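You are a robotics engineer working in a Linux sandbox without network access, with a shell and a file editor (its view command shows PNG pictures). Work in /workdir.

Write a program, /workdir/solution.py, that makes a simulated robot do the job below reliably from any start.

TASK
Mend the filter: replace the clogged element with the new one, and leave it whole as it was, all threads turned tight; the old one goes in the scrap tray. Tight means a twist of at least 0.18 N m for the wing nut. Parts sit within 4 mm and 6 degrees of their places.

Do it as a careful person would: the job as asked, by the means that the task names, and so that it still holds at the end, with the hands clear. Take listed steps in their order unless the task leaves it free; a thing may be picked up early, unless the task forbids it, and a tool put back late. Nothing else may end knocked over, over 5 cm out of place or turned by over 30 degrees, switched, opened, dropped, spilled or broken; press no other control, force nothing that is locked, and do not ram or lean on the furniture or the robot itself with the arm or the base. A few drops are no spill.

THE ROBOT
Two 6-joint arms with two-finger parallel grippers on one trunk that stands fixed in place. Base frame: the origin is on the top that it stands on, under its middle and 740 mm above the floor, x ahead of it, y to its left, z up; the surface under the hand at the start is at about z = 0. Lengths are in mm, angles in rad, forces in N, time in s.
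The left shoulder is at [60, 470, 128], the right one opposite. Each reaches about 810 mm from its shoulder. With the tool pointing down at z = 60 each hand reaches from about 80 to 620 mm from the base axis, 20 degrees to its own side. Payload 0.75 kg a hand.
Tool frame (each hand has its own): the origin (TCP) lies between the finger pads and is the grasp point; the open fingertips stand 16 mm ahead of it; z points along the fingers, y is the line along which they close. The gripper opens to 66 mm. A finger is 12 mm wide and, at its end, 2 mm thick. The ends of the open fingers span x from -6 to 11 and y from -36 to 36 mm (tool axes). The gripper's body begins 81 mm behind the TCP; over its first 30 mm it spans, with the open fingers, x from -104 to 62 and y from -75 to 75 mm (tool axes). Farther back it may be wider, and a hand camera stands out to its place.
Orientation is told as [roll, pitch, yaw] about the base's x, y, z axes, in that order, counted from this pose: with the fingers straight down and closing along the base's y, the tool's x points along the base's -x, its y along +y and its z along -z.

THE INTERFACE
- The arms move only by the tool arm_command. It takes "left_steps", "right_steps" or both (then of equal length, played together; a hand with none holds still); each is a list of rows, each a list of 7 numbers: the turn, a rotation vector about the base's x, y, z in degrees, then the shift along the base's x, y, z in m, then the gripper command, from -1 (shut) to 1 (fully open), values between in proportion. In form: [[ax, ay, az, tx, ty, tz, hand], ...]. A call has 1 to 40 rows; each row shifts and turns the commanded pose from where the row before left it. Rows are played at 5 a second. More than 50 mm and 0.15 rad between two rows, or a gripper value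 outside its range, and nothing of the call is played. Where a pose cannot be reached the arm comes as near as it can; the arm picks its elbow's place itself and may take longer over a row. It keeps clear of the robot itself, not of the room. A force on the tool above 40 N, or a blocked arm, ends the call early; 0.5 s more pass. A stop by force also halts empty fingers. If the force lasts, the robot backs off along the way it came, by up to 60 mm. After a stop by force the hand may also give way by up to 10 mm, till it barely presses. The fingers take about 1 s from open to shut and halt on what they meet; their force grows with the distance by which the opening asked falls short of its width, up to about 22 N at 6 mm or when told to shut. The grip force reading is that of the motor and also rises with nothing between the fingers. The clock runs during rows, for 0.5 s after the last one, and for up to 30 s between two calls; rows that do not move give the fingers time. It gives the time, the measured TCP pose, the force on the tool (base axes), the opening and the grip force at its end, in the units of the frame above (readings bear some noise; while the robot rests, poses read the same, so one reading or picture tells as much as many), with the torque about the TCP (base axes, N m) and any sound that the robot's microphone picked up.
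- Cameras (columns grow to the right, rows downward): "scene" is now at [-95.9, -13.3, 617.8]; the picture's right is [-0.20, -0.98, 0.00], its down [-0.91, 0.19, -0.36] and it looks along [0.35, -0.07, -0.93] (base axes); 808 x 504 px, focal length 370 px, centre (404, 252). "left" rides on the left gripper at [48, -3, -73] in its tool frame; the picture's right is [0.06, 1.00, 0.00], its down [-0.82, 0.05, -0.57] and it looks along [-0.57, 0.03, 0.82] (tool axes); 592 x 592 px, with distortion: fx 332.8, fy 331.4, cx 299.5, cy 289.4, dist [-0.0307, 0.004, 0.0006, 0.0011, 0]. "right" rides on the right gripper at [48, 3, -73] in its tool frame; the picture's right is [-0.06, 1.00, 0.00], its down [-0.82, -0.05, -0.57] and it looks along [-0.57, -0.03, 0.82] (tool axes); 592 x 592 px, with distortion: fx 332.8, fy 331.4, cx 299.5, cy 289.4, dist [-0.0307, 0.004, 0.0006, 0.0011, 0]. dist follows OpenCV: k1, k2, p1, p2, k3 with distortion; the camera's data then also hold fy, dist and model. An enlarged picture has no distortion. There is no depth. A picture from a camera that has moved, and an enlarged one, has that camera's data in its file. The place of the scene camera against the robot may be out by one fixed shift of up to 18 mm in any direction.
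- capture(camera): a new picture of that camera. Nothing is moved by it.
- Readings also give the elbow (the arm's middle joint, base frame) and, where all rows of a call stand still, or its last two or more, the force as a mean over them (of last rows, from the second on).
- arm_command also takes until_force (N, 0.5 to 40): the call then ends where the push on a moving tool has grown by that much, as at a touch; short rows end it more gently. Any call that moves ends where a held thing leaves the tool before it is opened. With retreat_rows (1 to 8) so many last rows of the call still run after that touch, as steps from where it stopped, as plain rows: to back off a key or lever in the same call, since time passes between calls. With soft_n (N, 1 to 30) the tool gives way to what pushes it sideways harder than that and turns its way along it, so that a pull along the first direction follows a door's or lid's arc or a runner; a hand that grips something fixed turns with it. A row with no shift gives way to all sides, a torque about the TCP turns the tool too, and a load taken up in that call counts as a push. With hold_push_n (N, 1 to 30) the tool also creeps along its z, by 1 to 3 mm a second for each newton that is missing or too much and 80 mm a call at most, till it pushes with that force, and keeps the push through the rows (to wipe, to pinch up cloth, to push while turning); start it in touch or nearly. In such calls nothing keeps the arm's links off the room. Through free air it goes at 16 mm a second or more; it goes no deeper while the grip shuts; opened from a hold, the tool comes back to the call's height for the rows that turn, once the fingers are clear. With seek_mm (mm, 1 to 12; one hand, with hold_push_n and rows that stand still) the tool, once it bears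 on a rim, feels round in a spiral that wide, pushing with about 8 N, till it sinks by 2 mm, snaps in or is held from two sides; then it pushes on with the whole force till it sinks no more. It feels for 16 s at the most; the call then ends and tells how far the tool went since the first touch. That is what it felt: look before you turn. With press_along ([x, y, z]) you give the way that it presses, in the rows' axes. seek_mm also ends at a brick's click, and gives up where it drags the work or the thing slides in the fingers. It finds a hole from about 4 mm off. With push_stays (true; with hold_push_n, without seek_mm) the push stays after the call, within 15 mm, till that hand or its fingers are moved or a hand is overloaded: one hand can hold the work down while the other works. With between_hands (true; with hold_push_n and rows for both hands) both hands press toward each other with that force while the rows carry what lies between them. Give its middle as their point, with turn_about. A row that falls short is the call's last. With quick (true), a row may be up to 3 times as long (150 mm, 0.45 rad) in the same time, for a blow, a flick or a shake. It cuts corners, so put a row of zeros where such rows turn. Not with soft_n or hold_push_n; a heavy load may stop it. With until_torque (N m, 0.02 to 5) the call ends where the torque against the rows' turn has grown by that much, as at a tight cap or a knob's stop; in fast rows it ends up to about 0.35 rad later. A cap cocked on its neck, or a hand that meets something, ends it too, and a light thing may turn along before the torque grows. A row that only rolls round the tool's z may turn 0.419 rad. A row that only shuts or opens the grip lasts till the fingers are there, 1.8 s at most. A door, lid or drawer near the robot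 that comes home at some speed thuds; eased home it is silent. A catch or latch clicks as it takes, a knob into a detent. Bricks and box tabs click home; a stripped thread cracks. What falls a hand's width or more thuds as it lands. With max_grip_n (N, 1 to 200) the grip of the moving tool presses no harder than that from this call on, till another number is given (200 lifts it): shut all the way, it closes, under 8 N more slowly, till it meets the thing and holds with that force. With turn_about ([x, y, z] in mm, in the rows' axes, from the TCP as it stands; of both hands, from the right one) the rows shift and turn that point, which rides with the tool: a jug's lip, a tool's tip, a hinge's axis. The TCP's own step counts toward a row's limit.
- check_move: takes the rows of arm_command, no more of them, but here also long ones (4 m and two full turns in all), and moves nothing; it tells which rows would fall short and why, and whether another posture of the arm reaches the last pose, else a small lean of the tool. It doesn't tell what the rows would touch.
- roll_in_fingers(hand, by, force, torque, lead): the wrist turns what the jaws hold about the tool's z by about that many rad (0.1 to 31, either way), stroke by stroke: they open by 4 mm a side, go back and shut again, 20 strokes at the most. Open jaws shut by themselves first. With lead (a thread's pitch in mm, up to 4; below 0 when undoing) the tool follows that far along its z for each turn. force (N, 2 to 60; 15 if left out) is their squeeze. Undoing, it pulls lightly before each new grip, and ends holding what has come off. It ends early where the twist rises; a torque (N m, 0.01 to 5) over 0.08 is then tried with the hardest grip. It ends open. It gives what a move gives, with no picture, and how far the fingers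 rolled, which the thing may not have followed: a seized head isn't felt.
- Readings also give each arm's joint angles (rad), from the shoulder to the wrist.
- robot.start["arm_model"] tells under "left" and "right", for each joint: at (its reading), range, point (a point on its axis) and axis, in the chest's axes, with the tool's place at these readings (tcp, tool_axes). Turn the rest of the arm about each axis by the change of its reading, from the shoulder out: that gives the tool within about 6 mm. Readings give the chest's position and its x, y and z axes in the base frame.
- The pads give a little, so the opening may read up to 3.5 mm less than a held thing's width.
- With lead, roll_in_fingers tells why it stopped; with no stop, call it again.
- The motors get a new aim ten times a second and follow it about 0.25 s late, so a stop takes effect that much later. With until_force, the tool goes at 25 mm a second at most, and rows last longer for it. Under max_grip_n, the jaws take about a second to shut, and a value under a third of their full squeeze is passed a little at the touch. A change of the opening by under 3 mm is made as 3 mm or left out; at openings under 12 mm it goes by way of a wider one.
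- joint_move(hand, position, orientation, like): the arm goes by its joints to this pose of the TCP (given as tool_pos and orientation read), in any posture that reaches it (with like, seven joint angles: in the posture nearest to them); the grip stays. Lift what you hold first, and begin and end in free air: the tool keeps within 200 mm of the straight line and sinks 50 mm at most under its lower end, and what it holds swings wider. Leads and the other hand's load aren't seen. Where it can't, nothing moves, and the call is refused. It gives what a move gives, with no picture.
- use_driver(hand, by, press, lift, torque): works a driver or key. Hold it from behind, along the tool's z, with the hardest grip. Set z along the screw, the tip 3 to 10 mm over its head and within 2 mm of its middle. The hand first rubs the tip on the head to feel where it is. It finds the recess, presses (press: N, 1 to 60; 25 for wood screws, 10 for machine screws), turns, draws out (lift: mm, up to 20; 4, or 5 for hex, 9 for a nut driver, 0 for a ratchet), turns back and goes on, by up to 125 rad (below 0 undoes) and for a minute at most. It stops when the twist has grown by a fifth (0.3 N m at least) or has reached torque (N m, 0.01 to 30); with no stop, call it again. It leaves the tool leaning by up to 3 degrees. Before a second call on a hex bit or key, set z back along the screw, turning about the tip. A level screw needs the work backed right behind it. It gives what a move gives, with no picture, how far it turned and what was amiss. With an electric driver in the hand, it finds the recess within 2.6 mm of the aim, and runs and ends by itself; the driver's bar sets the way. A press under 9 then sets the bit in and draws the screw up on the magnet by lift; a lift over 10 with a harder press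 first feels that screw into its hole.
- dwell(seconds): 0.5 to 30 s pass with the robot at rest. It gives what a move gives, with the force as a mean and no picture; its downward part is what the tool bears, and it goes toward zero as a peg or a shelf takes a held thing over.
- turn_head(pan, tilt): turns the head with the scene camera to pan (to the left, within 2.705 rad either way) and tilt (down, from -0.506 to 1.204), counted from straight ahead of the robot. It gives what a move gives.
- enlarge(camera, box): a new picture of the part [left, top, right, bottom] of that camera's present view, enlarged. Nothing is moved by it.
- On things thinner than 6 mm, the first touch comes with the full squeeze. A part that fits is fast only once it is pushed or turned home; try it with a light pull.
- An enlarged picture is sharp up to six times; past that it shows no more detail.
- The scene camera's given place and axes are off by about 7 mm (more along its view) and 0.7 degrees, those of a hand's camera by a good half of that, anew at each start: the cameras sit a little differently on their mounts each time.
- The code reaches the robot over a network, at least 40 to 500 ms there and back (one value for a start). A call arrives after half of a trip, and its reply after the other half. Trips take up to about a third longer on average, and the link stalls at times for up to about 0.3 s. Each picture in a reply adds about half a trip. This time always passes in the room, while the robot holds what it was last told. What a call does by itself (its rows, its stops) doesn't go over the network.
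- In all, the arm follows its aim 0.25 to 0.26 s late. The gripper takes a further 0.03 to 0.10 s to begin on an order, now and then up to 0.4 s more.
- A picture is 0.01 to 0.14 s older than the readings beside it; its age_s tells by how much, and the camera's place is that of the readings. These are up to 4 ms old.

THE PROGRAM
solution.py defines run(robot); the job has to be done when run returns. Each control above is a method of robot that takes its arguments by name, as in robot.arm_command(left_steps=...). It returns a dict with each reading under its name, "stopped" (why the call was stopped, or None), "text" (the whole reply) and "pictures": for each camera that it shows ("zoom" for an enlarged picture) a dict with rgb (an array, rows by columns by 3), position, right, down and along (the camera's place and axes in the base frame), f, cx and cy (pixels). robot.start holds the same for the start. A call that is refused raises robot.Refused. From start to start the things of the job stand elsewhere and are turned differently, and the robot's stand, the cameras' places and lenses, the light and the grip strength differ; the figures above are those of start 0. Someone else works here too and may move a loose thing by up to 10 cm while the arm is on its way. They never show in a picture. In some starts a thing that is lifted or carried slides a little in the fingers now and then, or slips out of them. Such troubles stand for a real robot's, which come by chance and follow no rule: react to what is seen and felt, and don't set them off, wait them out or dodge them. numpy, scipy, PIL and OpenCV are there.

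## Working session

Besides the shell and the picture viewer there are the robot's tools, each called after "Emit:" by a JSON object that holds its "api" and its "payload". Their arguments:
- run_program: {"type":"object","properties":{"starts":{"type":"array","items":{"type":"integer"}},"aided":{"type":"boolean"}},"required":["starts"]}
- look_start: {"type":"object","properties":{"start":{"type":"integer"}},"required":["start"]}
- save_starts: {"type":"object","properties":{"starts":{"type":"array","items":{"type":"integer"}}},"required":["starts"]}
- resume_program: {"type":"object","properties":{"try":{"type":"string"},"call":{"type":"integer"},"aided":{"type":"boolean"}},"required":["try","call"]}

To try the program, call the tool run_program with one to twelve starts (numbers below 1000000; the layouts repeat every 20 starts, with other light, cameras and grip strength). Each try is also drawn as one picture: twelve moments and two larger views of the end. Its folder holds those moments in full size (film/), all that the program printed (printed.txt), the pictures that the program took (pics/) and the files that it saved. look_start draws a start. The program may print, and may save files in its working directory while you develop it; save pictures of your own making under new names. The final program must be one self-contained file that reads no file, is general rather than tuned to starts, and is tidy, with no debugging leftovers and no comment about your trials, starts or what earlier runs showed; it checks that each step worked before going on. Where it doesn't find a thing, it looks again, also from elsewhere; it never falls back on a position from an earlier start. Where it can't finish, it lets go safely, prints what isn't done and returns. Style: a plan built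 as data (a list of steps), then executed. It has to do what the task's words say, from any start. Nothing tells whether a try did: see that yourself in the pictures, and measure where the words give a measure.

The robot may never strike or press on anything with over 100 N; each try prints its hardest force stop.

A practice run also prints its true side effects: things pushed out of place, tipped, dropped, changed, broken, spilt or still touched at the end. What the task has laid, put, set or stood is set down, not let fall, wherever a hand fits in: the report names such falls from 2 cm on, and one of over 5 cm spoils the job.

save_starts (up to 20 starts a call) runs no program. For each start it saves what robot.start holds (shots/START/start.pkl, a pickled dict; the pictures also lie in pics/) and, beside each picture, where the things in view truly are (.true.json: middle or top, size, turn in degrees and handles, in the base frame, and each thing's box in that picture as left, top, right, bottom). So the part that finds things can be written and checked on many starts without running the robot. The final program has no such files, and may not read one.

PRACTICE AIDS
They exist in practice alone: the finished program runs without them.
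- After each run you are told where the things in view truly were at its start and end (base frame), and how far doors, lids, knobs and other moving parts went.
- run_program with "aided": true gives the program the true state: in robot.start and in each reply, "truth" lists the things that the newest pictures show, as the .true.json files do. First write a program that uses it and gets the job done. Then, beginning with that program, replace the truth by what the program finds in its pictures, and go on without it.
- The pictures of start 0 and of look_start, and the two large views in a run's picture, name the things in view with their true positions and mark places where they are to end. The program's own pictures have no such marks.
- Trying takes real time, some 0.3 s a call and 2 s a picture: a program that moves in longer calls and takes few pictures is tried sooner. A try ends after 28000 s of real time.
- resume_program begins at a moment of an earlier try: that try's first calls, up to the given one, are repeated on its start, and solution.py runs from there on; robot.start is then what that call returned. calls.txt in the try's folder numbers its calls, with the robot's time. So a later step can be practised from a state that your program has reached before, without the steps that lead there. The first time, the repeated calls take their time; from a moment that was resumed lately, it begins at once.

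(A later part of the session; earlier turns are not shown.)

```bash
cd /workdir && cat src/40_arm.py src/50_hand.py
```

```text
# ---------------------------------------------------------------- arms

JOINTS = [0, 1, 3, 4, 5, 6]
DEAD_BAND = np.array([5.3, 13.0, 8.0, 1.0, 1.0, 6.0]) / 1000
SAG = np.array([0.0, -17.0, -10.0, 0.0, -1.0, 0.0]) / 1000
FULL_OPENING = 66.0
ROLL_LIMIT = 2.95
LEAST_BEND = 0.42


class Trouble(Exception):
    """Something did not work, and may be tried again."""


class Link:
    """The robot, with the newest of all its readings."""

    def __init__(self, robot):
        self.robot, self.state = robot, dict(robot.start)

    def call(self, control, **arguments):
        try:
            reply = getattr(self.robot, control)(**arguments)
        except self.robot.Refused as refusal:
            raise Trouble(f"{control} was refused: {refusal}") from refusal
        self.state.update(reply)
        return reply

    def picture(self, camera, box=None):
        if box is None:
            return self.call("capture", camera=camera)["pictures"][camera]
        return self.call("enlarge", camera=camera, box=box)["pictures"]["zoom"]


class Arm:
    """One arm. Its joints sag and trail their command by a dead band, which every move makes up for."""

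    def __init__(self, link, side):
        self.link, self.side = link, side
        model, chest = link.state["arm_model"][side], np.array(link.state["chest position"])
        self.zero = np.array(model["at"])[JOINTS]
        self.limits = np.array(model["range"])[JOINTS]
        self.limits[2, 0] = 0.15
        self.pivots = np.array(model["point"])[JOINTS] + chest
        self.axes = np.array([unit(axis) for axis in np.array(model["axis"])[JOINTS]])
        self.tool_zero = Pose(rot(rotvec(np.array(model["tool_axes"]).T)), np.array(model["tcp"]) + chest)
        self.shoulder = self.pivots[1]
        self.inwards = -np.sign(self.shoulder[1])
        self.roll_sign = np.sign(self.axes[5] @ -self.tool_zero.z)
        self.sag = SAG.copy()
        self.command, self.command_known = self.joints + self.sag, False
        self.grip = 1.0

    def reading(self, name):
        return np.array(self.link.state[f"{self.side}_{name}"], float)

    @property
    def read_pose(self):
        turn = Rotation.from_euler("xyz", self.reading("orientation")).as_matrix()
        return Pose(turn @ FINGERS_DOWN, self.reading("tool_pos"))

    @property
    def opening(self):
        return float(self.reading("opening"))

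    @property
    def twist(self):
        """The torque against a clockwise turn, with the wrist's own friction in it."""
        return float(self.reading("moment")[2])

    @property
    def pull(self):
        """The force with which the tool is held down, with the joints' friction in it."""
        return -float(self.reading("contact_force")[2])

    @property
    def joints(self):
        return self.inverse(self.read_pose, self.reading("joint angles")[JOINTS])[0]

    def bearing(self, place):
        return np.arctan2(place[1] - self.shoulder[1], place[0] - self.shoulder[0])

    def reach_to(self, place):
        return apart(place, self.shoulder)

    def forward(self, joints):
        """The tool's pose and its Jacobian."""
        chain, axes, pivots = Pose(), [], []
        for axis, pivot, turn in zip(self.axes, self.pivots, rot(self.axes * (joints - self.zero)[:, None])):
            axes.append(chain.R @ axis)
            pivots.append(chain(pivot))
            chain = chain @ Pose(turn, pivot - turn @ pivot)
        tool = chain @ self.tool_zero
        return tool, np.vstack([np.cross(axes, tool.p - np.array(pivots)).T, np.array(axes).T])

    def inverse(self, pose, joints):
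        """Joint angles near the given ones for a pose, and whether they reach it; the place goes before the turn."""
        joints, scale = np.array(joints, float), np.repeat([1.0, 60.0], 3)
        low, high = self.limits.T
        for _ in range(25):
            tool, jacobian = self.forward(joints)
            miss = np.r_[pose.p - tool.p, rotvec(pose.R @ tool.R.T)] * scale
            if np.abs(miss).max() < 0.01:
                return joints, True
            jacobian, damping = jacobian * scale[:, None], (4 + 30 * np.linalg.norm(miss)) * np.eye(6)
            for _ in range(2):
                step = np.linalg.solve(jacobian.T @ jacobian + damping, jacobian.T @ miss)
                jacobian = jacobian * ~((joints <= low) & (step < 0) | (joints >= high) & (step > 0))
            joints = np.clip(joints + step / max(1, np.abs(step).max() / 0.4), low, high)
        return joints, False

    def joints_for(self, pose, joints):
        """Joint angles near the given ones that bring the TCP to a pose's place, turned as nearly as can be."""
        joints = self.inverse(pose, joints)[0]
        if np.linalg.norm(self.forward(joints)[0].p - pose.p) > 8:
            raise Trouble("the arm does not reach so far")
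        return joints

    def posture(self, pose):
        """Joint angles with the elbow up for a pose, and whether they reach it with elbow and wrist bent."""
        seed = np.array([self.bearing(pose.p) * np.sign(self.axes[0][2]), 0.2, 1.2, 0.0, 1.7, 0.0])
        tool = self.forward(seed)[0]
        twist = Pose(tool.R.T @ swing(pose.z, tool.z) @ pose.R).yaw
        seed[5] = np.clip(-twist * self.roll_sign, -ROLL_LIMIT, ROLL_LIMIT)
        joints, reached = self.inverse(pose, seed)
        room = np.minimum(joints - self.limits[:, 0], self.limits[:, 1] - joints).min()
        return joints, reached and room > 0.06 and min(joints[2], joints[4]) > LEAST_BEND

    def send(self, commands, still=1, **options):
        """Plays one row for each joint command, and tells whether the call was stopped."""
        commands = [self.command] + list(commands)
        commands += commands[-1:] * still
        aims = [self.forward(command)[0] for command in commands]
        rows = [[float(x) for x in (*np.degrees(rotvec(b.R @ a.R.T)), *((b.p - a.p) / 1000), self.grip)]
                for a, b in zip(aims, aims[1:])]
        for first in range(0, len(rows), 40):
            reply = self.link.call("arm_command", **{self.side + "_steps": rows[first:first + 40]}, **options)
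            self.command = commands[:first + 41][-1]
            if reply["stopped"] or "out of reach" in reply["text"] or "hold_push_n" in options:
                self.command, self.command_known = self.joints + self.sag / 2, False
                if "on the row's line" in (reply["stopped"] or ""):
                    here = self.forward(self.command)[0].p
                    self.command = commands[np.argmin([np.linalg.norm(aim.p - here) for aim in aims])]
                return True
        return False

    def follow(self, path, free=True, **options):
        """Takes the joints along a path; in free air it learns how far they sag."""
        last, command, commands = self.joints, self.command, []
        way, run = np.zeros(6), np.zeros(6)
        for joints in path:
            step = np.where(np.abs(joints - last) > 0.0008, joints - last, 0.0)
            run = np.where(step * way < 0, 0.0, run) + np.abs(step)
            way = np.where(step != 0, np.sign(step), way)
            command = np.where(step != 0, joints + self.sag + DEAD_BAND * way, command)
            last = last + step
            commands.append(command)
        stopped = self.send(self.in_short_rows(commands), **options)
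        if free and not stopped:
            shortfall = np.clip(last - self.joints, -0.01, 0.01)
            self.sag = np.clip(self.sag + 0.5 * shortfall * (run > 0.002), SAG - 0.025, SAG + 0.025)
        return stopped

    def in_short_rows(self, commands):
        rows, last = [], self.command
        for command in commands:
            a, b = self.forward(last)[0], self.forward(command)[0]
            count = int(max(np.linalg.norm(b.p - a.p) / 45, np.linalg.norm(rotvec(b.R @ a.R.T)) / 0.14)) + 1
            rows += [last + (command - last) * (k + 1) / count for k in range(count)]
            last = command
        return rows

    def through(self, postures, step=30.0, **options):
        """Moves the TCP along straight lines from posture to posture."""
        path, start = [], self.joints
        for end in postures:
            a, b = self.forward(start)[0], self.forward(end)[0]
            turn = max(np.linalg.norm(rotvec(b.R @ a.R.T)), abs(end[5] - start[5]) / 2)
            count = int(np.ceil(max(np.linalg.norm(b.p - a.p) / step, turn / 0.12, 1)))
            for share in np.arange(1, count + 1) / count:
                blend = start + share * (end - start)
                path.append(self.joints_for(Pose(self.forward(blend)[0].R, a.p + share * (b.p - a.p)), blend))
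            start = end
        return self.follow(path, **options)

    def jump(self, joints):
        """Goes by the joints to a posture in free air, after which the command is known exactly."""
        aim = self.forward(joints + self.sag)[0]
        angles = Rotation.from_matrix(aim.R @ FINGERS_DOWN).as_euler("xyz")
        reply = self.link.call("joint_move", hand=self.side, position=aim.p.tolist(), orientation=angles.tolist(),
                               like=np.insert(joints, 2, 0.0).tolist())
        self.command_known = not reply["stopped"]
        self.command = (joints if self.command_known else self.joints) + self.sag

    def make_command_known(self):
        if not self.command_known:
            self.jump(self.joints)

    def relax(self):
        """Leaves each joint where it is, with its command in the middle of its dead band."""
        self.send([self.joints + self.sag], still=0)

    def roll(self, by, rate=0.4, **options):
        """Turns the last joint alone; by > 0 is counter-clockwise seen from above."""
        by, start, goal = by * self.roll_sign, self.command, self.command.copy()
        goal[5] = np.clip(self.joints[5] + by + DEAD_BAND[5] * np.sign(by), -ROLL_LIMIT - 0.05, ROLL_LIMIT + 0.05)
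        count = int(abs(goal[5] - start[5]) / rate) + 1
        return self.send([start + (goal - start) * (k + 1) / count for k in range(count)], **options)

    def turn_on(self, by):
        """Takes the last joint's command a little farther, whatever holds the joint back."""
        return self.send([self.command + np.eye(6)[5] * by * self.roll_sign], still=3)

    def set_opening(self, opening, **options):
        self.grip = 2 * min(opening, FULL_OPENING) / FULL_OPENING - 1
        self.send([], still=2, **options)


@lru_cache
def hand_points(opening):
    """Points on the gripper, what is mounted on it and the wrist, in the tool's frame."""
    fingers = [block(np.linspace(*xs, 3), (-opening / 2 - y, opening / 2 + y), [z]) for xs, y, z in (
        ((-6, 11), 3, 16), ((-16, 13), 13, -5), ((-26, 15), 23, -25), ((-35, 25), 33, -55))]
    rail = block((-35, 0, 30), np.linspace(-75, 75, 10), (-81, -111))
    bracket = [block([x], (-23, 0, 23), [z]) for x, z in ((-52, -90), (-70, -81), (-88, -93), (-106, -105), (-100, -135))]
    camera = block((44, 62), (-12, 12), (-66, -90))
    return np.vstack(fingers + bracket + [rail, camera, lathe((40, -150), (55, -200), (55, -240), sides=10)])


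FINGERTIPS = hand_points(FULL_OPENING)[:6]
TIP_ROOM = 3.0
HEIGHT_DOUBT = 5.0
MOST_PIXELS_A_MM = 5.0


def tool_pose(place, yaw, lean=0.0):
    """Fingers down with the camera looking towards yaw; a lean swings the fingertips that way too."""
    return Pose(rot(UP * yaw) @ rot([0, -np.radians(lean), 0]) @ FINGERS_DOWN, place)


class Hand(Arm):
    """An arm with its camera, and what the pictures have told about the errors of its readings."""

    def __init__(self, link, side):
        super().__init__(link, side)
        self.wide = View(link.state["pictures"][side])
        self.lens, self.lens_share = self.read_pose.inv @ self.wide.camera, 0.0
        self.gains = self.wide.gains
        self.skew, self.offset, self.trim = np.eye(3), np.zeros(3), 0.0
        self.held, self.gripped, self.in_hand, self.lean, self.grip_width = None, None, None, 0, 0.0
        self.knows_filter = self.resting = False

    # -------- where it is

    def skew_at(self, place):
        heading = rot(UP * self.bearing(place))
        return heading @ self.skew @ heading.T

    @property
    def pose(self):
        read = self.read_pose
        return Pose(self.skew_at(read.p) @ read.R, read.p + self.offset)

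    def as_read(self, pose):
        return Pose(self.skew_at(pose.p - self.offset).T @ pose.R, pose.p - self.offset)

    def correct(self, move):
        """Takes note that the tool truly is at move @ pose."""
        true, read = move @ self.pose, self.read_pose
        heading = rot(UP * self.bearing(read.p))
        self.skew, self.offset, self.trim = heading.T @ true.R @ read.R.T @ heading, true.p - read.p, 0.0

    def trim_height(self, by):
        """Takes note that the tool is higher than thought, as far as that can be. Returns what is left over."""
        taken = np.clip(self.trim + by, -HEIGHT_DOUBT, HEIGHT_DOUBT) - self.trim
        self.offset, self.trim = self.offset + UP * taken, self.trim + taken
        return by - taken

    # -------- what it holds

    @property
    def load(self):
        """The pose of the held part."""
        return self.pose @ self.in_hand

    def outline(self, pose, loaded=True, opening=FULL_OPENING):
        """Points on the hand, on the forearm and on what is held, with the tool at a pose."""
        wrist = pose([0, 0, -200])
        forearm = wrist - UP * 45 + np.outer((50, 100), unit((self.shoulder - wrist) * LEVEL))
        load = [pose(self.in_hand(self.held.envelope))] if self.held and loaded else []
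        return np.vstack([pose(hand_points(opening)), forearm] + load)

    def hold(self, part, gripped_at, lean):
        """Takes note of a part, which fingers shut across its axis set square, and of the lean to put it down with."""
        grip = gripped_at.inv @ part.pose
        if abs(grip.z[1]) < 0.5:
            grip = Pose(swing(grip.z, grip.z * [1, 0, 1]) @ grip.R, grip.p * [1, part.capsized, 1])
        self.gripped = self.in_hand = grip
        self.held, self.lean, self.grip_width = part, lean, self.opening
        part.place, part.retakes, part.misses = "hand", 0, []

    def see_load(self, view):
        """Sees how far the held part has slid between the pads, and whether it has clearly tipped."""
        view, middle = view.taken_from(self.lens), self.held.middle
        bodies = [(self.held.shape, self.in_hand), (finger_shape(self.opening), Pose())]
        slid, share = locate(view, bodies, 0, [self.in_hand], 8, [3, 1, 3, 0.5, 0.5, 3], middle)
        if share < 0.85:
            starts = [self.gripped.turned(rot([0, tip, 0]), np.zeros(3)) for tip in (0, -0.2, 0.2)]
            tipped, tipped_share = locate(view, bodies, 0, starts, 8, [3, 1, 3, 1, 3, 3], middle)
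            change = np.linalg.norm(tipped(self.held.envelope) - slid(self.held.envelope), axis=1).max()
            if tipped_share > share + 0.12 and change > 6:
                slid, share = tipped, tipped_share
        if share > GOOD_SHARE:
            self.in_hand = slid.shifted([self.held.nearer, 0, 0])

    def holding_at(self, place):
        """The pose of the tool that has the held part upright with its foot at a place."""
        load = self.load
        return self.pose.turned(swing(load.z, UP), load.p).shifted(place - load.p)

    def laying(self, place, yaw):
        """The pose of the tool that has the held part on a place, or as near as the fingertips allow."""
        pose = tool_pose(np.zeros(3), yaw, self.lean)
        pose = pose.shifted(place - self.held.underside(pose @ self.in_hand))
        return pose.shifted(UP * max(0.0, place[2] + TIP_ROOM - pose(FINGERTIPS)[:, 2].min()))

    # -------- short moves

    def go(self, goal, **options):
        """Moves straight to a pose nearby."""
        return self.through([self.joints_for(self.as_read(goal), self.joints)], **options)

    def settle(self, goal, across=0.8, along=2.0, tries=4, **options):
        """Moves to a pose nearby until it is there within so many mm across and along the vertical."""
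        sag = self.sag
        for attempt in range(tries):
            miss = self.pose.p - goal.p
            turn = np.linalg.norm(rotvec(self.pose.R @ goal.R.T))
            if np.hypot(*miss[:2]) < across and abs(miss[2]) < along and turn < 0.025:
                break
            if self.go(goal, **options) or attempt > 0 and np.linalg.norm(self.pose.p - goal.p) > 10:
                self.sag = sag
                raise Trouble("the hand met something on its way")

    def touch_down(self, goal):
        """Goes down to a pose, but not beyond a touch; tells whether it touched something."""
        for _ in range(6):
            before = self.pose.p[2]
            if not self.go(goal, step=2.5, free=False, until_force=6):
                return self.pose.p[2] > goal.p[2] + 4
            if before - self.pose.p[2] < 0.8:
                return True
        return True

    def ease_to(self, goal, stride=6.0):
        """Goes up or down to a pose in short strides while the soft arm follows; tells whether it did to the end."""
        rise = goal.p[2] - self.pose.p[2]
        for left in np.linspace(rise, 0, int(abs(rise) / stride) + 2)[1:]:
            aim, before = goal.shifted(-UP * left), self.pose.p[2]
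            stopped = self.go(aim, step=stride / 2, free=False)
            lag, gain = (aim.p[2] - self.pose.p[2]) * np.sign(rise), (self.pose.p[2] - before) * np.sign(rise)
            if stopped or lag > max(stride - 1, 2 * gain):
                return False
        return True

    # -------- its camera

    def view(self, box=None):
        view = View(self.link.picture(self.side, box), self.gains)
        view.camera, self.gains = self.pose @ self.lens, view.gains
        return view

    def look(self, points, margin, most_pixels_a_mm=MOST_PIXELS_A_MM):
        """An enlarged picture of some points and so many mm around them."""
        wide = self.wide.taken_from(self.pose @ self.lens)
        scale = wide.f / max(wide.camera.inv(points)[:, 2].mean(), 60)
        return self.view(box_around(wide, points, margin * scale + 12, max(0.42, scale / most_pixels_a_mm)))

    @property
    def bodies(self):
        """What rides in front of the camera: the held part, then the fingers."""
        load = [(self.held.shape, self.load)] if self.held else []
        return load + [(finger_shape(self.opening), self.pose)]

    def find_lens(self):
        """Finds where the camera sits from how it sees the open fingers, until it has had a clear view of them."""
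        if self.lens_share > 0.8:
            return
        view = self.look(self.pose(block((-20, 12), (-42, 42), (16, -5))), 6, np.inf)
        fingers, share = locate(view, self.bodies, 0, [self.pose], 12, [5, 5, 5, 0.4, 0.4, 0.4], np.array([0, 0, 16.0]))
        if share > max(self.lens_share, 0.4):
            self.lens, self.lens_share = fingers.inv @ view.camera, share
```

```bash
cd /workdir && cat src/60_bench.py
```

```text
# ---------------------------------------------------------------- the parts

YAWS = np.radians(np.arange(0, 360, 15))
SMALL_LEANS = (0, 7, 14)
ALL_LEANS = (0, -7, 7, -14, 14, -21, 21, -28, 28)
WIDE_LEANS = (0, -14, 14, -28, 28, -42, 42)
NUDGE, NUDGE_RUN_UP = 60.0, 15.0
TIP_FROM, TIP_TO = -44, 54
SHUT = 2.0
CAPSIZED = 127
SEAT_TOLERANCE = 3.5
BULGES = np.vstack([np.zeros(3), lathe((40, 0), (80, 0), (130, 0), sides=8), UP * 70, UP * 140])

Grip = namedtuple("Grip", "hand pose last_lean opening")


@dataclass(eq=False)
class Part:
    """A loose part of the filter.

    level counts the parts under it. top_grip (where it is width wide), side_grip (for when it has fallen over)
    and hollow (where its bore begins) are heights above its foot. loose_shape is how it looks on the table,
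    and nearer is how much nearer to the camera it is in the fingers than its outline tells.
    misses are places where a close look did not find it; retakes is how often to try for it after a fall into the tray.
    """
    name: str
    shape: list
    colour: str
    level: int
    seat: float
    radius: float
    height: float
    top_grip: float
    width: float
    side_grip: float
    hollow: float = 0.0
    nearer: float = 0.0
    rest_tilts: tuple = (0, 90)
    two_ended: bool = False
    winged: bool = False
    coiled: bool = False
    is_scrap: bool = False
    loose_shape: list = None
    place: str = None
    pose: Pose = None
    misses: list = field(default_factory=list)
    retakes: int = 0

    def __post_init__(self):
        self.loose_shape = self.loose_shape or self.shape

    @property
    def middle(self):
        return UP * self.height / 2

    @property
    def seated(self):
        return self.place == "filter" and abs(self.pose.p[2] - self.seat) < SEAT_TOLERANCE

    @property
    def fallen(self):
        return self.pose.tilt > 45

    @property
    def capsized(self):
        return self.pose.tilt > CAPSIZED

    @property
    def small(self):
        return self.height < 30

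    @property
    def yaws(self):
        return YAWS[:12] if self.winged else YAWS[:1]

    @property
    def envelope(self):
        return lathe((self.radius, 0), (self.radius, self.height), sides=12)

    def grip_point(self, pose):
        return pose(UP * (self.top_grip if pose.tilt < 45 else self.side_grip if pose.tilt < CAPSIZED else -2))

    def forget(self):
        self.place = self.pose = None

    def showing(self, foot):
        """Its shape without what is down in the filter's bowl, with its foot at a height."""
        sunk = BOWL_RIM - foot if self.radius < BOWL_RADIUS else 0.0
        return [replace(solid, points=np.maximum(solid.points, [-np.inf, -np.inf, sunk])) for solid in self.shape]

    def underside(self, pose):
        """The place under its middle, as low as its lowest point."""
        return np.r_[pose(self.middle)[:2], pose(all_points(self.shape))[:, 2].min()]

    def resting(self, place, yaw, tilt):
        """Its pose on a place, with its top tipped towards yaw."""
        pose = Pose(rot(UP * yaw) @ rot([0, np.radians(tilt), 0]))
        return pose.shifted(place - self.underside(pose))

    def rests(self, place):
        """Its poses on a place, in one group for each way of resting."""
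        return [[self.resting(place, yaw, tilt) for yaw in (YAWS if tilt % 180 else self.yaws)] for tilt in self.rest_tilts]

    def come_to_rest(self, pose, floor):
        """The pose at rest on a floor that is nearest to a pose."""
        if self.two_ended and pose.tilt > CAPSIZED:
            pose = pose @ Pose(FINGERS_DOWN, UP * self.height)
        rest = self.resting(UP * floor, pose.yaw, min(self.rest_tilts, key=lambda tilt: abs(tilt - pose.tilt)))
        return rest.shifted((self.grip_point(pose) - self.grip_point(rest)) * LEVEL)

    def opening_for(self, pose):
        return min(FULL_OPENING, 2 * self.radius + 16) if pose.tilt > 45 else FULL_OPENING

    def fills(self, opening):
        """Whether fingers that have shut to an opening hold it and nothing else."""
        return -4 < opening - self.width < 2.5 if not self.fallen or self.level == 0 else opening > SHUT

    def tool_poses(self, pose, lean, any_yaw=False):
        """The poses of the tool that grip it at a pose, or at that pose with any yaw."""
        point = self.grip_point(pose)
        if pose.tilt < 45:
            yaws = pose.yaw + np.radians([-90, 90]) if self.winged and not any_yaw else YAWS
            return [tool_pose(point + UP * 0.12 * abs(lean), yaw, lean) for yaw in yaws]
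        if pose.tilt > CAPSIZED:
            tools = [tool_pose(point, pose.yaw + yaw, lean) for yaw in YAWS]
            return [tool.shifted(tool.R[:, 1] * side * (self.radius - 2.5)) for tool in tools for side in (-1, 1)
                    if abs(tool.R[:, 1] @ pose.z) < 0.05 and tool.z @ pose.z > 0.7]
        if lean == TIP_FROM:
            turns = (0, 180) if self.two_ended else (0,)
        else:
            turns = range(0, 360, 90 if self.small else 180)
        tools = [tool_pose(point, pose.yaw + np.radians(turn), lean) for turn in turns]
        sunk = max(0.0, self.underside(pose)[2] + TIP_ROOM - tools[0](FINGERTIPS)[:, 2].min())
        return [tool.shifted(tool.z * sunk / tool.z[2]) for tool in tools]

    def pushing_poses(self, yaw):
        """The poses of the tool from which the tips of shut fingers run up to push it towards yaw."""
        way, points, foot = rot(UP * yaw)[:, 0], self.pose(all_points(self.shape)), self.underside(self.pose)
        tip = foot + UP * 9 - way * (((foot - points) @ way).max() + NUDGE_RUN_UP)
        tools = [tool_pose(np.zeros(3), yaw + turn, lean) for turn in YAWS[::6] for lean in WIDE_LEANS]
        tools, body = [tool.shifted(tip - tool(FINGERTIPS).mean(axis=0)) for tool in tools], Solid(points)
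        return [tool for tool in tools if body.distance(tool(hand_points(0))).min() > NUDGE_RUN_UP - 9]


def job_parts():
    """From the bottom of the filter up."""
    element = dict(level=0, seat=40, radius=27.5, height=66, top_grip=62, width=55.2, side_grip=33, two_ended=True)
    return {part.name: part for part in (
        Part("clogged element", element_shape("black", "brown", "black"), "grime", is_scrap=True,
             loose_shape=element_shape("grime", "grime", "black"), **element),
        Part("new element", element_shape("yellow", "cream", "bore"), "yellow", **element),
        Part("spring", spring_shape(), "steel", level=1, seat=106, radius=14, height=16,
             top_grip=18.5, width=27.6, side_grip=8, two_ended=True, coiled=True, loose_shape=spring_shape(1)),
        Part("cover", cover_shape(), "blue", level=2, seat=76, radius=39, height=68,
             top_grip=70, width=33.2, side_grip=64, hollow=50, rest_tilts=(0, 90, 135, 180)),
        Part("wing nut", nut_shape(), "brass", level=3, seat=144, radius=22, height=24,
             top_grip=18.5, width=17.2, side_grip=16, nearer=1.2, rest_tilts=(0, 90, 119), winged=True))}


# ---------------------------------------------------------------- the bench

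class Bench:
    """What stands where, as last seen, and the ways to get at it."""

    def __init__(self, link, hands):
        self.link, self.hands, self.parts = link, hands, job_parts()
        self.filter = self.tray = self.leaflet = self.overview = None
        self.head, self.scene_shift, self.gains = None, np.zeros(3), (1.0, 1.0, 1.0)
        self.bad_spots, self.failed_grips = [], []

    # -------- what is where

    def parts_on(self, *places, without=None):
        return [part for part in self.parts.values() if part.place in places and part is not without]

    def seat_of(self, part):
        return self.filter.shifted(UP * part.seat)

    def goal_of(self, part):
        return self.tray.shifted(UP * TRAY_FLOOR) if part.is_scrap else self.seat_of(part)

    def is_on_stud(self, place):
        return apart(place, self.filter.p) < 20

    def note(self, part, pose):
        """Takes note that a part rests at about a pose."""
        middle = pose(part.middle)
        if self.is_on_stud(middle):
            part.place, part.pose = "filter", standing(self.filter.p + UP * pose.p[2], pose.yaw)
        elif np.all(np.abs(self.tray.inv(middle)[:2]) < (66, 71)):
            part.place, part.pose = "tray", part.come_to_rest(pose, TRAY_FLOOR)
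        else:
            on_plate = np.all(np.abs(self.filter.inv(middle)[:2]) < (54, 74))
            part.place, part.pose = "table", part.come_to_rest(pose, PLATE_TOP * on_plate)

    def is_open(self, point, doubt):
        """Whether a loose thing can be at about a point, as that is neither in the filter nor behind the leaflet."""
        if self.filter is not None and min(apart(point, self.filter.p) - 45, room_among(BASE, self.filter.inv(point))) < -doubt:
            return False
        return self.leaflet is None or BEHIND_LEAFLET.distance(self.leaflet.inv(point)) > -doubt

    def credit(self, part, view, pose, share):
        """The share of a part's fit on the table, with what else speaks for and against it."""
        if part.coiled and abs(pose.z[2]) < 0.7:
            share = 0.5 * share + 0.6 * coils_shown(view, pose)
        return share * self.is_open(pose(part.middle), 3) * ramp(abs(part.underside(pose)[2] - 3), 38, 16)

    def filter_shape(self, without=None):
        """The base with what sits on it; only the base and a seated cover are sure enough to measure by."""
        solids, top = list(BASE), BOWL_RIM
        for part in self.parts_on("filter", without=without):
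            weight = 0.25 * (part.name == "cover" and part.seated)
            solids += placed(part.showing(part.pose.p[2]), self.filter.inv @ part.pose, weight)
            top = part.pose.p[2] + part.height
        return solids + stud_shape(top)

    def with_filter(self, part, pose):
        """Three bodies: the filter, a part on its stud, and the stud's end."""
        return [(self.filter_shape(without=part), self.filter), (part.showing(pose.p[2]), pose),
                (stud_shape(pose.p[2] + part.height), self.filter)]

    def among_others(self, view, shape, pose):
        """A body with those that may hide it, from far to near, and its number."""
        bodies = [(part.loose_shape, part.pose) for part in self.parts_on("table") if part.loose_shape is not shape]
        bodies.append((shape, pose))
        if self.filter is not None:
            bodies.append((self.filter_shape(), self.filter))
        bodies.sort(key=lambda body: -apart(body[1].p, view.camera.p))
        return bodies, [solids is shape for solids, _ in bodies].index(True)

    def look_alikes(self, colour):
        """The known bodies that a search for a colour could take for a part."""
        bodies = [(part.shape, part.pose) for part in self.parts_on("table", "tray")]
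        if self.filter is not None:
            bodies += [(self.filter_shape()[colour != "grime":], self.filter), (MAST_FOOT, standing(self.hands[0].offset))]
        return bodies + ([(LEAFLET, self.leaflet)] if colour == "steel" and self.leaflet is not None else [])

    # -------- searching; a camera is a function that gives a view, or with a box an enlarged one

    def turn_head(self, pan, tilt):
        if self.head != (pan, tilt):
            self.link.call("turn_head", pan=pan, tilt=tilt)
            self.head = (pan, tilt)

    def scene_view(self, box=None):
        view = View(self.link.picture("scene", box), self.gains)
        view.camera, self.gains = view.camera.shifted(self.scene_shift), view.gains
        return view

    def search_table(self, camera, shape, colour, rests, marked=None, beyond=-np.inf, credit=None):
        """Yields (pose, share) for each place where a shape may be, in one of its groups of rest poses."""
        points, wide = all_points(shape), camera()
        middle, slack = points.mean(axis=0) * UP, [20, 20, 15 if self.filter is None else 4, 0.7, 0.7, 10]
        places = likely_places(wide, marked or shape, colour, self.look_alikes(colour))
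        for place in [place for place in places if place[0] > beyond and self.is_open(place + middle, 12)][:5]:
            view = camera(box_around(wide, points + place, 24, 0.2))
            bodies, own = self.among_others(view, shape, standing(place))
            finds = [locate(view, bodies, own, [rest.shifted(place) for rest in group], 35, slack, middle) for group in rests]
            pose, share = best_of((pose, credit(view, pose, share) if credit else share) for pose, share in finds)
            bodies[own] = (shape, pose)
            yield pose, share * ramp(open_share(view, bodies, own), 0.15, 0.5)

    def search_stud(self, camera, part):
        """Looks whether a part sits on the stud. Returns its pose there and its share."""
        view = camera(box_around(camera(), self.filter(all_points(BASE + stud_shape(0))), 24, 0.2))
        bodies = self.with_filter(part, self.seat_of(part))
        base = locate(view, bodies, 0, [self.filter], 20, [8, 8, 4, 0.7, 0.7, 2], UP * 70)[0]
        starts = [standing(self.seat_of(part).p + UP * rise, yaw) for yaw in part.yaws for rise in (0, 8)[:1 + part.winged]]
        return locate(view.taken_from(self.filter @ base.inv @ view.camera), bodies, 1, starts, 3,
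                      [0.7, 0.7, 3, 1, 1, 15], part.middle)

    def search_part(self, camera, part):
        if len(self.parts_on("filter")) == part.level:
            yield self.search_stud(camera, part)
        for pose, share in self.search_table(camera, part.loose_shape, part.colour, part.rests(np.zeros(3)),
                                             credit=partial(self.credit, part)):
            yield pose, share * 0.8 ** sum(apart(pose(part.middle), miss) < 30 for miss in part.misses)

    # -------- planning

    def tall_obstacles(self, hand):
        clouds = [MAST + hand.offset, ARM_FOOT + hand.shoulder * LEVEL + hand.offset]
        return [Solid(cloud) for cloud in clouds + ([] if self.leaflet is None else [self.leaflet(LEAFLET_FRAME)])]

    def obstacles(self, hand, part, at_stud=False):
        """Envelopes of all that a hand has to keep clear of while it deals with a part."""
        clouds = [self.filter(cloud) for cloud in FILTER_ENVELOPES] + [self.tray(wall) for wall in TRAY_WALLS]
        clouds += [other.pose(other.envelope) for other in self.parts_on("table", "tray", "filter", without=part)
                   if not (at_stud and other.place == "filter")]
        return [Solid(cloud) for cloud in clouds] + self.tall_obstacles(hand)

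    def crossing(self, hand, goal):
        """Postures that take a hand to a pose, over the filter and what is on the table and around what is taller."""
        shares, obstacles, ways = np.linspace(0, 1, 13)[:, None], self.tall_obstacles(hand), []
        blends = hand.joints + shares * (hand.posture(hand.as_read(goal))[0] - hand.joints)
        turns = [hand.forward(blend)[0].R for blend in blends]
        for bulge in BULGES:
            places = hand.pose.p + shares * (goal.p - hand.pose.p) + np.sin(np.pi * shares) * bulge
            points = np.array([hand.outline(Pose(turn, place)) for turn, place in zip(turns, places)])
            lack = (np.where(apart(points, self.filter.p) < 90, STUD_TOP + 20, 90) - points[..., 2]).max(axis=1)
            rises = maximum_filter1d(lack + places[:, 2], 3).clip(places[:, 2])[:, None] * UP - places * UP
            room = room_among(obstacles, points + rises[:, None]).min(axis=1)
            ways.append((np.linalg.norm(bulge) + np.sum(np.maximum(0, 25 - room) ** 2), places + rises))
            if ways[0][0] == 0:
                break
        for _, places in sorted(ways, key=lambda way: way[0]):
            with suppress(Trouble):
                return [hand.joints_for(Pose(turn, place - hand.offset), blend)
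                        for turn, place, blend in zip(turns, places, blends)] + [blends[-1]]
        raise Trouble("the arm does not reach so far")

    def handiest(self, hand, part, poses, opening=FULL_OPENING):
        """Of poses of the tool at one place, the one with most room for hand and arm: (cost, pose), or None."""
        if not poses or hand.reach_to(poses[0].p) > 580 + 4 * (180 - poses[0].tilt):
            return None
        failed = [grip.pose for grip in self.failed_grips if grip.hand is hand and apart(grip.pose.p, poses[0].p) < 30]
        if len(failed) > 2:
            return None
        at_stud = self.is_on_stud(poses[0].p)
        lift = UP * (STUD_TOP + 14 - part.seat if at_stud else 80)
        obstacles, best = self.obstacles(hand, part, at_stud), (np.inf, None)
        for pose in poses:
            points = hand.outline(pose, loaded=False, opening=opening)
            if not at_stud:
                points = np.vstack([points, pose(block([2], np.linspace(-opening / 2, opening / 2, 13), [16]))])
            room = room_among(obstacles, points)
            cost = max(0.0, 30 - room[pose.inv(points)[:, 2] < -20].min()) ** 2 / 15
            cost += 50 * (part.place != "hand" and abs(pose.R[:, 1] @ part.pose.z) > 0.7)
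            cost += 25 * sum(abs(wrap(tried.yaw - pose.yaw)) < 0.6 for tried in failed)
            if room.min() < 2 or points[:, 2].min() < 2 or cost >= best[0]:
                continue
            for goal in (pose.shifted(lift), pose):
                joints, reached = hand.posture(hand.as_read(goal))
                cost += abs(joints[5]) + 30 * max(0.0, 0.8 - joints[2]) if reached else np.inf
            if cost < best[0]:
                best = (cost, pose)
        return best if best[1] else None

    def route(self, part, start, end, leans):
        """The handiest grip on a part at one pose that also serves at another, if one is given; or None."""
        best, opening = (np.inf, None), part.opening_for(start)
        for lean in leans:
            for hand in self.hands:
                if 2 * abs(lean) < best[0]:
                    there = self.handiest(hand, part, part.tool_poses(end, lean, True)) if end else (0.0, None)
                    here = there and self.handiest(hand, part, part.tool_poses(start, lean), opening)
                    if here and 2 * abs(lean) + here[0] + there[0] < best[0]:
                        best = (2 * abs(lean) + here[0] + there[0], Grip(hand, here[1], lean, opening))
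        return best[1]

    def any_grip(self, part):
        return self.route(part, part.pose, None, ALL_LEANS + WIDE_LEANS[-2:])

    def way_out(self, part):
        """Where shut fingers begin the push that gets a part out of a tight spot best, and the push; or twice None."""
        points, best = part.pose(all_points(part.shape)), (np.inf, None, None)
        for hand in self.hands:
            obstacles = self.obstacles(hand, part)
            for yaw in YAWS:
                shifts = np.outer(np.linspace(0, NUDGE + NUDGE_RUN_UP, 5), rot(UP * yaw)[:, 0])[:, None]
                rooms = room_among(obstacles, points + shifts).min(axis=1)
                cost = 4 * max(0.0, 70 - room_among(obstacles, part.pose(part.middle) + shifts[-1, 0]))
                if rooms.min() > min(rooms[0], 0) - 2 and cost < best[0]:
                    start = self.handiest(hand, part, [pose for pose in part.pushing_poses(yaw) if room_among(
                        obstacles, hand.outline(pose, opening=0) + shifts).min() > 2], opening=0)
                    if start and cost + start[0] < best[0]:
                        best = (cost + start[0], Grip(hand, start[1], 0, 0), shifts[-1, 0])
        return best[1:]

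    def way_on(self, part, pose):
        """The grip that takes a standing part to its goal, or tips a fallen one up or a capsized one on its side."""
        if pose.tilt < 45:
            return self.route(part, pose, self.goal_of(part), ALL_LEANS if part.is_scrap else SMALL_LEANS)
        lean = TIP_FROM if pose.tilt < CAPSIZED else TIP_TO + 90 - pose.tilt
        grip = self.route(part, pose, None, [lean])
        return grip and grip._replace(last_lean=min(TIP_TO, lean + pose.tilt))

    def free_spots(self, hand):
        """Yields bare places on the table for the part that a hand holds, the handiest first."""
        part, goal = hand.held, self.goal_of(hand.held).p
        spots = block(np.arange(-80, 520, 20), np.arange(-440, 441, 20), [0])
        room = room_among(self.obstacles(hand, part), spots + UP * 5) - part.radius
        pixels = self.overview.project(spots[:, None] + lathe((part.radius + 25, 0), (part.radius, 0), (8, 0), sides=16))
        free = np.all(self.overview.shows(pixels) & (shade(self.overview.sample(pixels), "green") > 0.3), axis=1)
        free &= (room > 35) & (hand.reach_to(spots) > 220) & (apart(spots, hand.offset) > 120)
        for place in self.bad_spots + [part.pose(part.middle)]:
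            free &= apart(spots, place) > 80
        cost = apart(spots, self.filter.p) + 3 * np.maximum(0, 70 - room)
        for user in {hand, hand if hand.reach_to(goal) < 560 else min(self.hands, key=lambda other: other.reach_to(goal))}:
            cost += np.maximum(0, user.reach_to(spots) - 380) ** 2 / 100
        while free.any():
            spot = spots[free][np.argmin(cost[free])]
            free &= apart(spots, spot) > 45
            yield spot

    def landing(self, hand, onward):
        """A free spot for the held part, with a way on from it if so asked, and the tool's pose there; or None."""
        part = hand.held
        for spot in self.free_spots(hand):
            poses = [hand.laying(spot, yaw) for yaw in YAWS]
            while (best := self.handiest(hand, part, poses)) and (best[0] < 20 or not onward):
                rest = part.come_to_rest(best[1] @ hand.in_hand, 0.0)
                if not onward or self.way_on(part, rest):
                    return spot, best[1]
                yaw_matters = part.winged or rest.tilt > 45
                poses = [pose for pose in poses if yaw_matters and abs(wrap(pose.yaw - best[1].yaw)) > 0.3]
        return None
```

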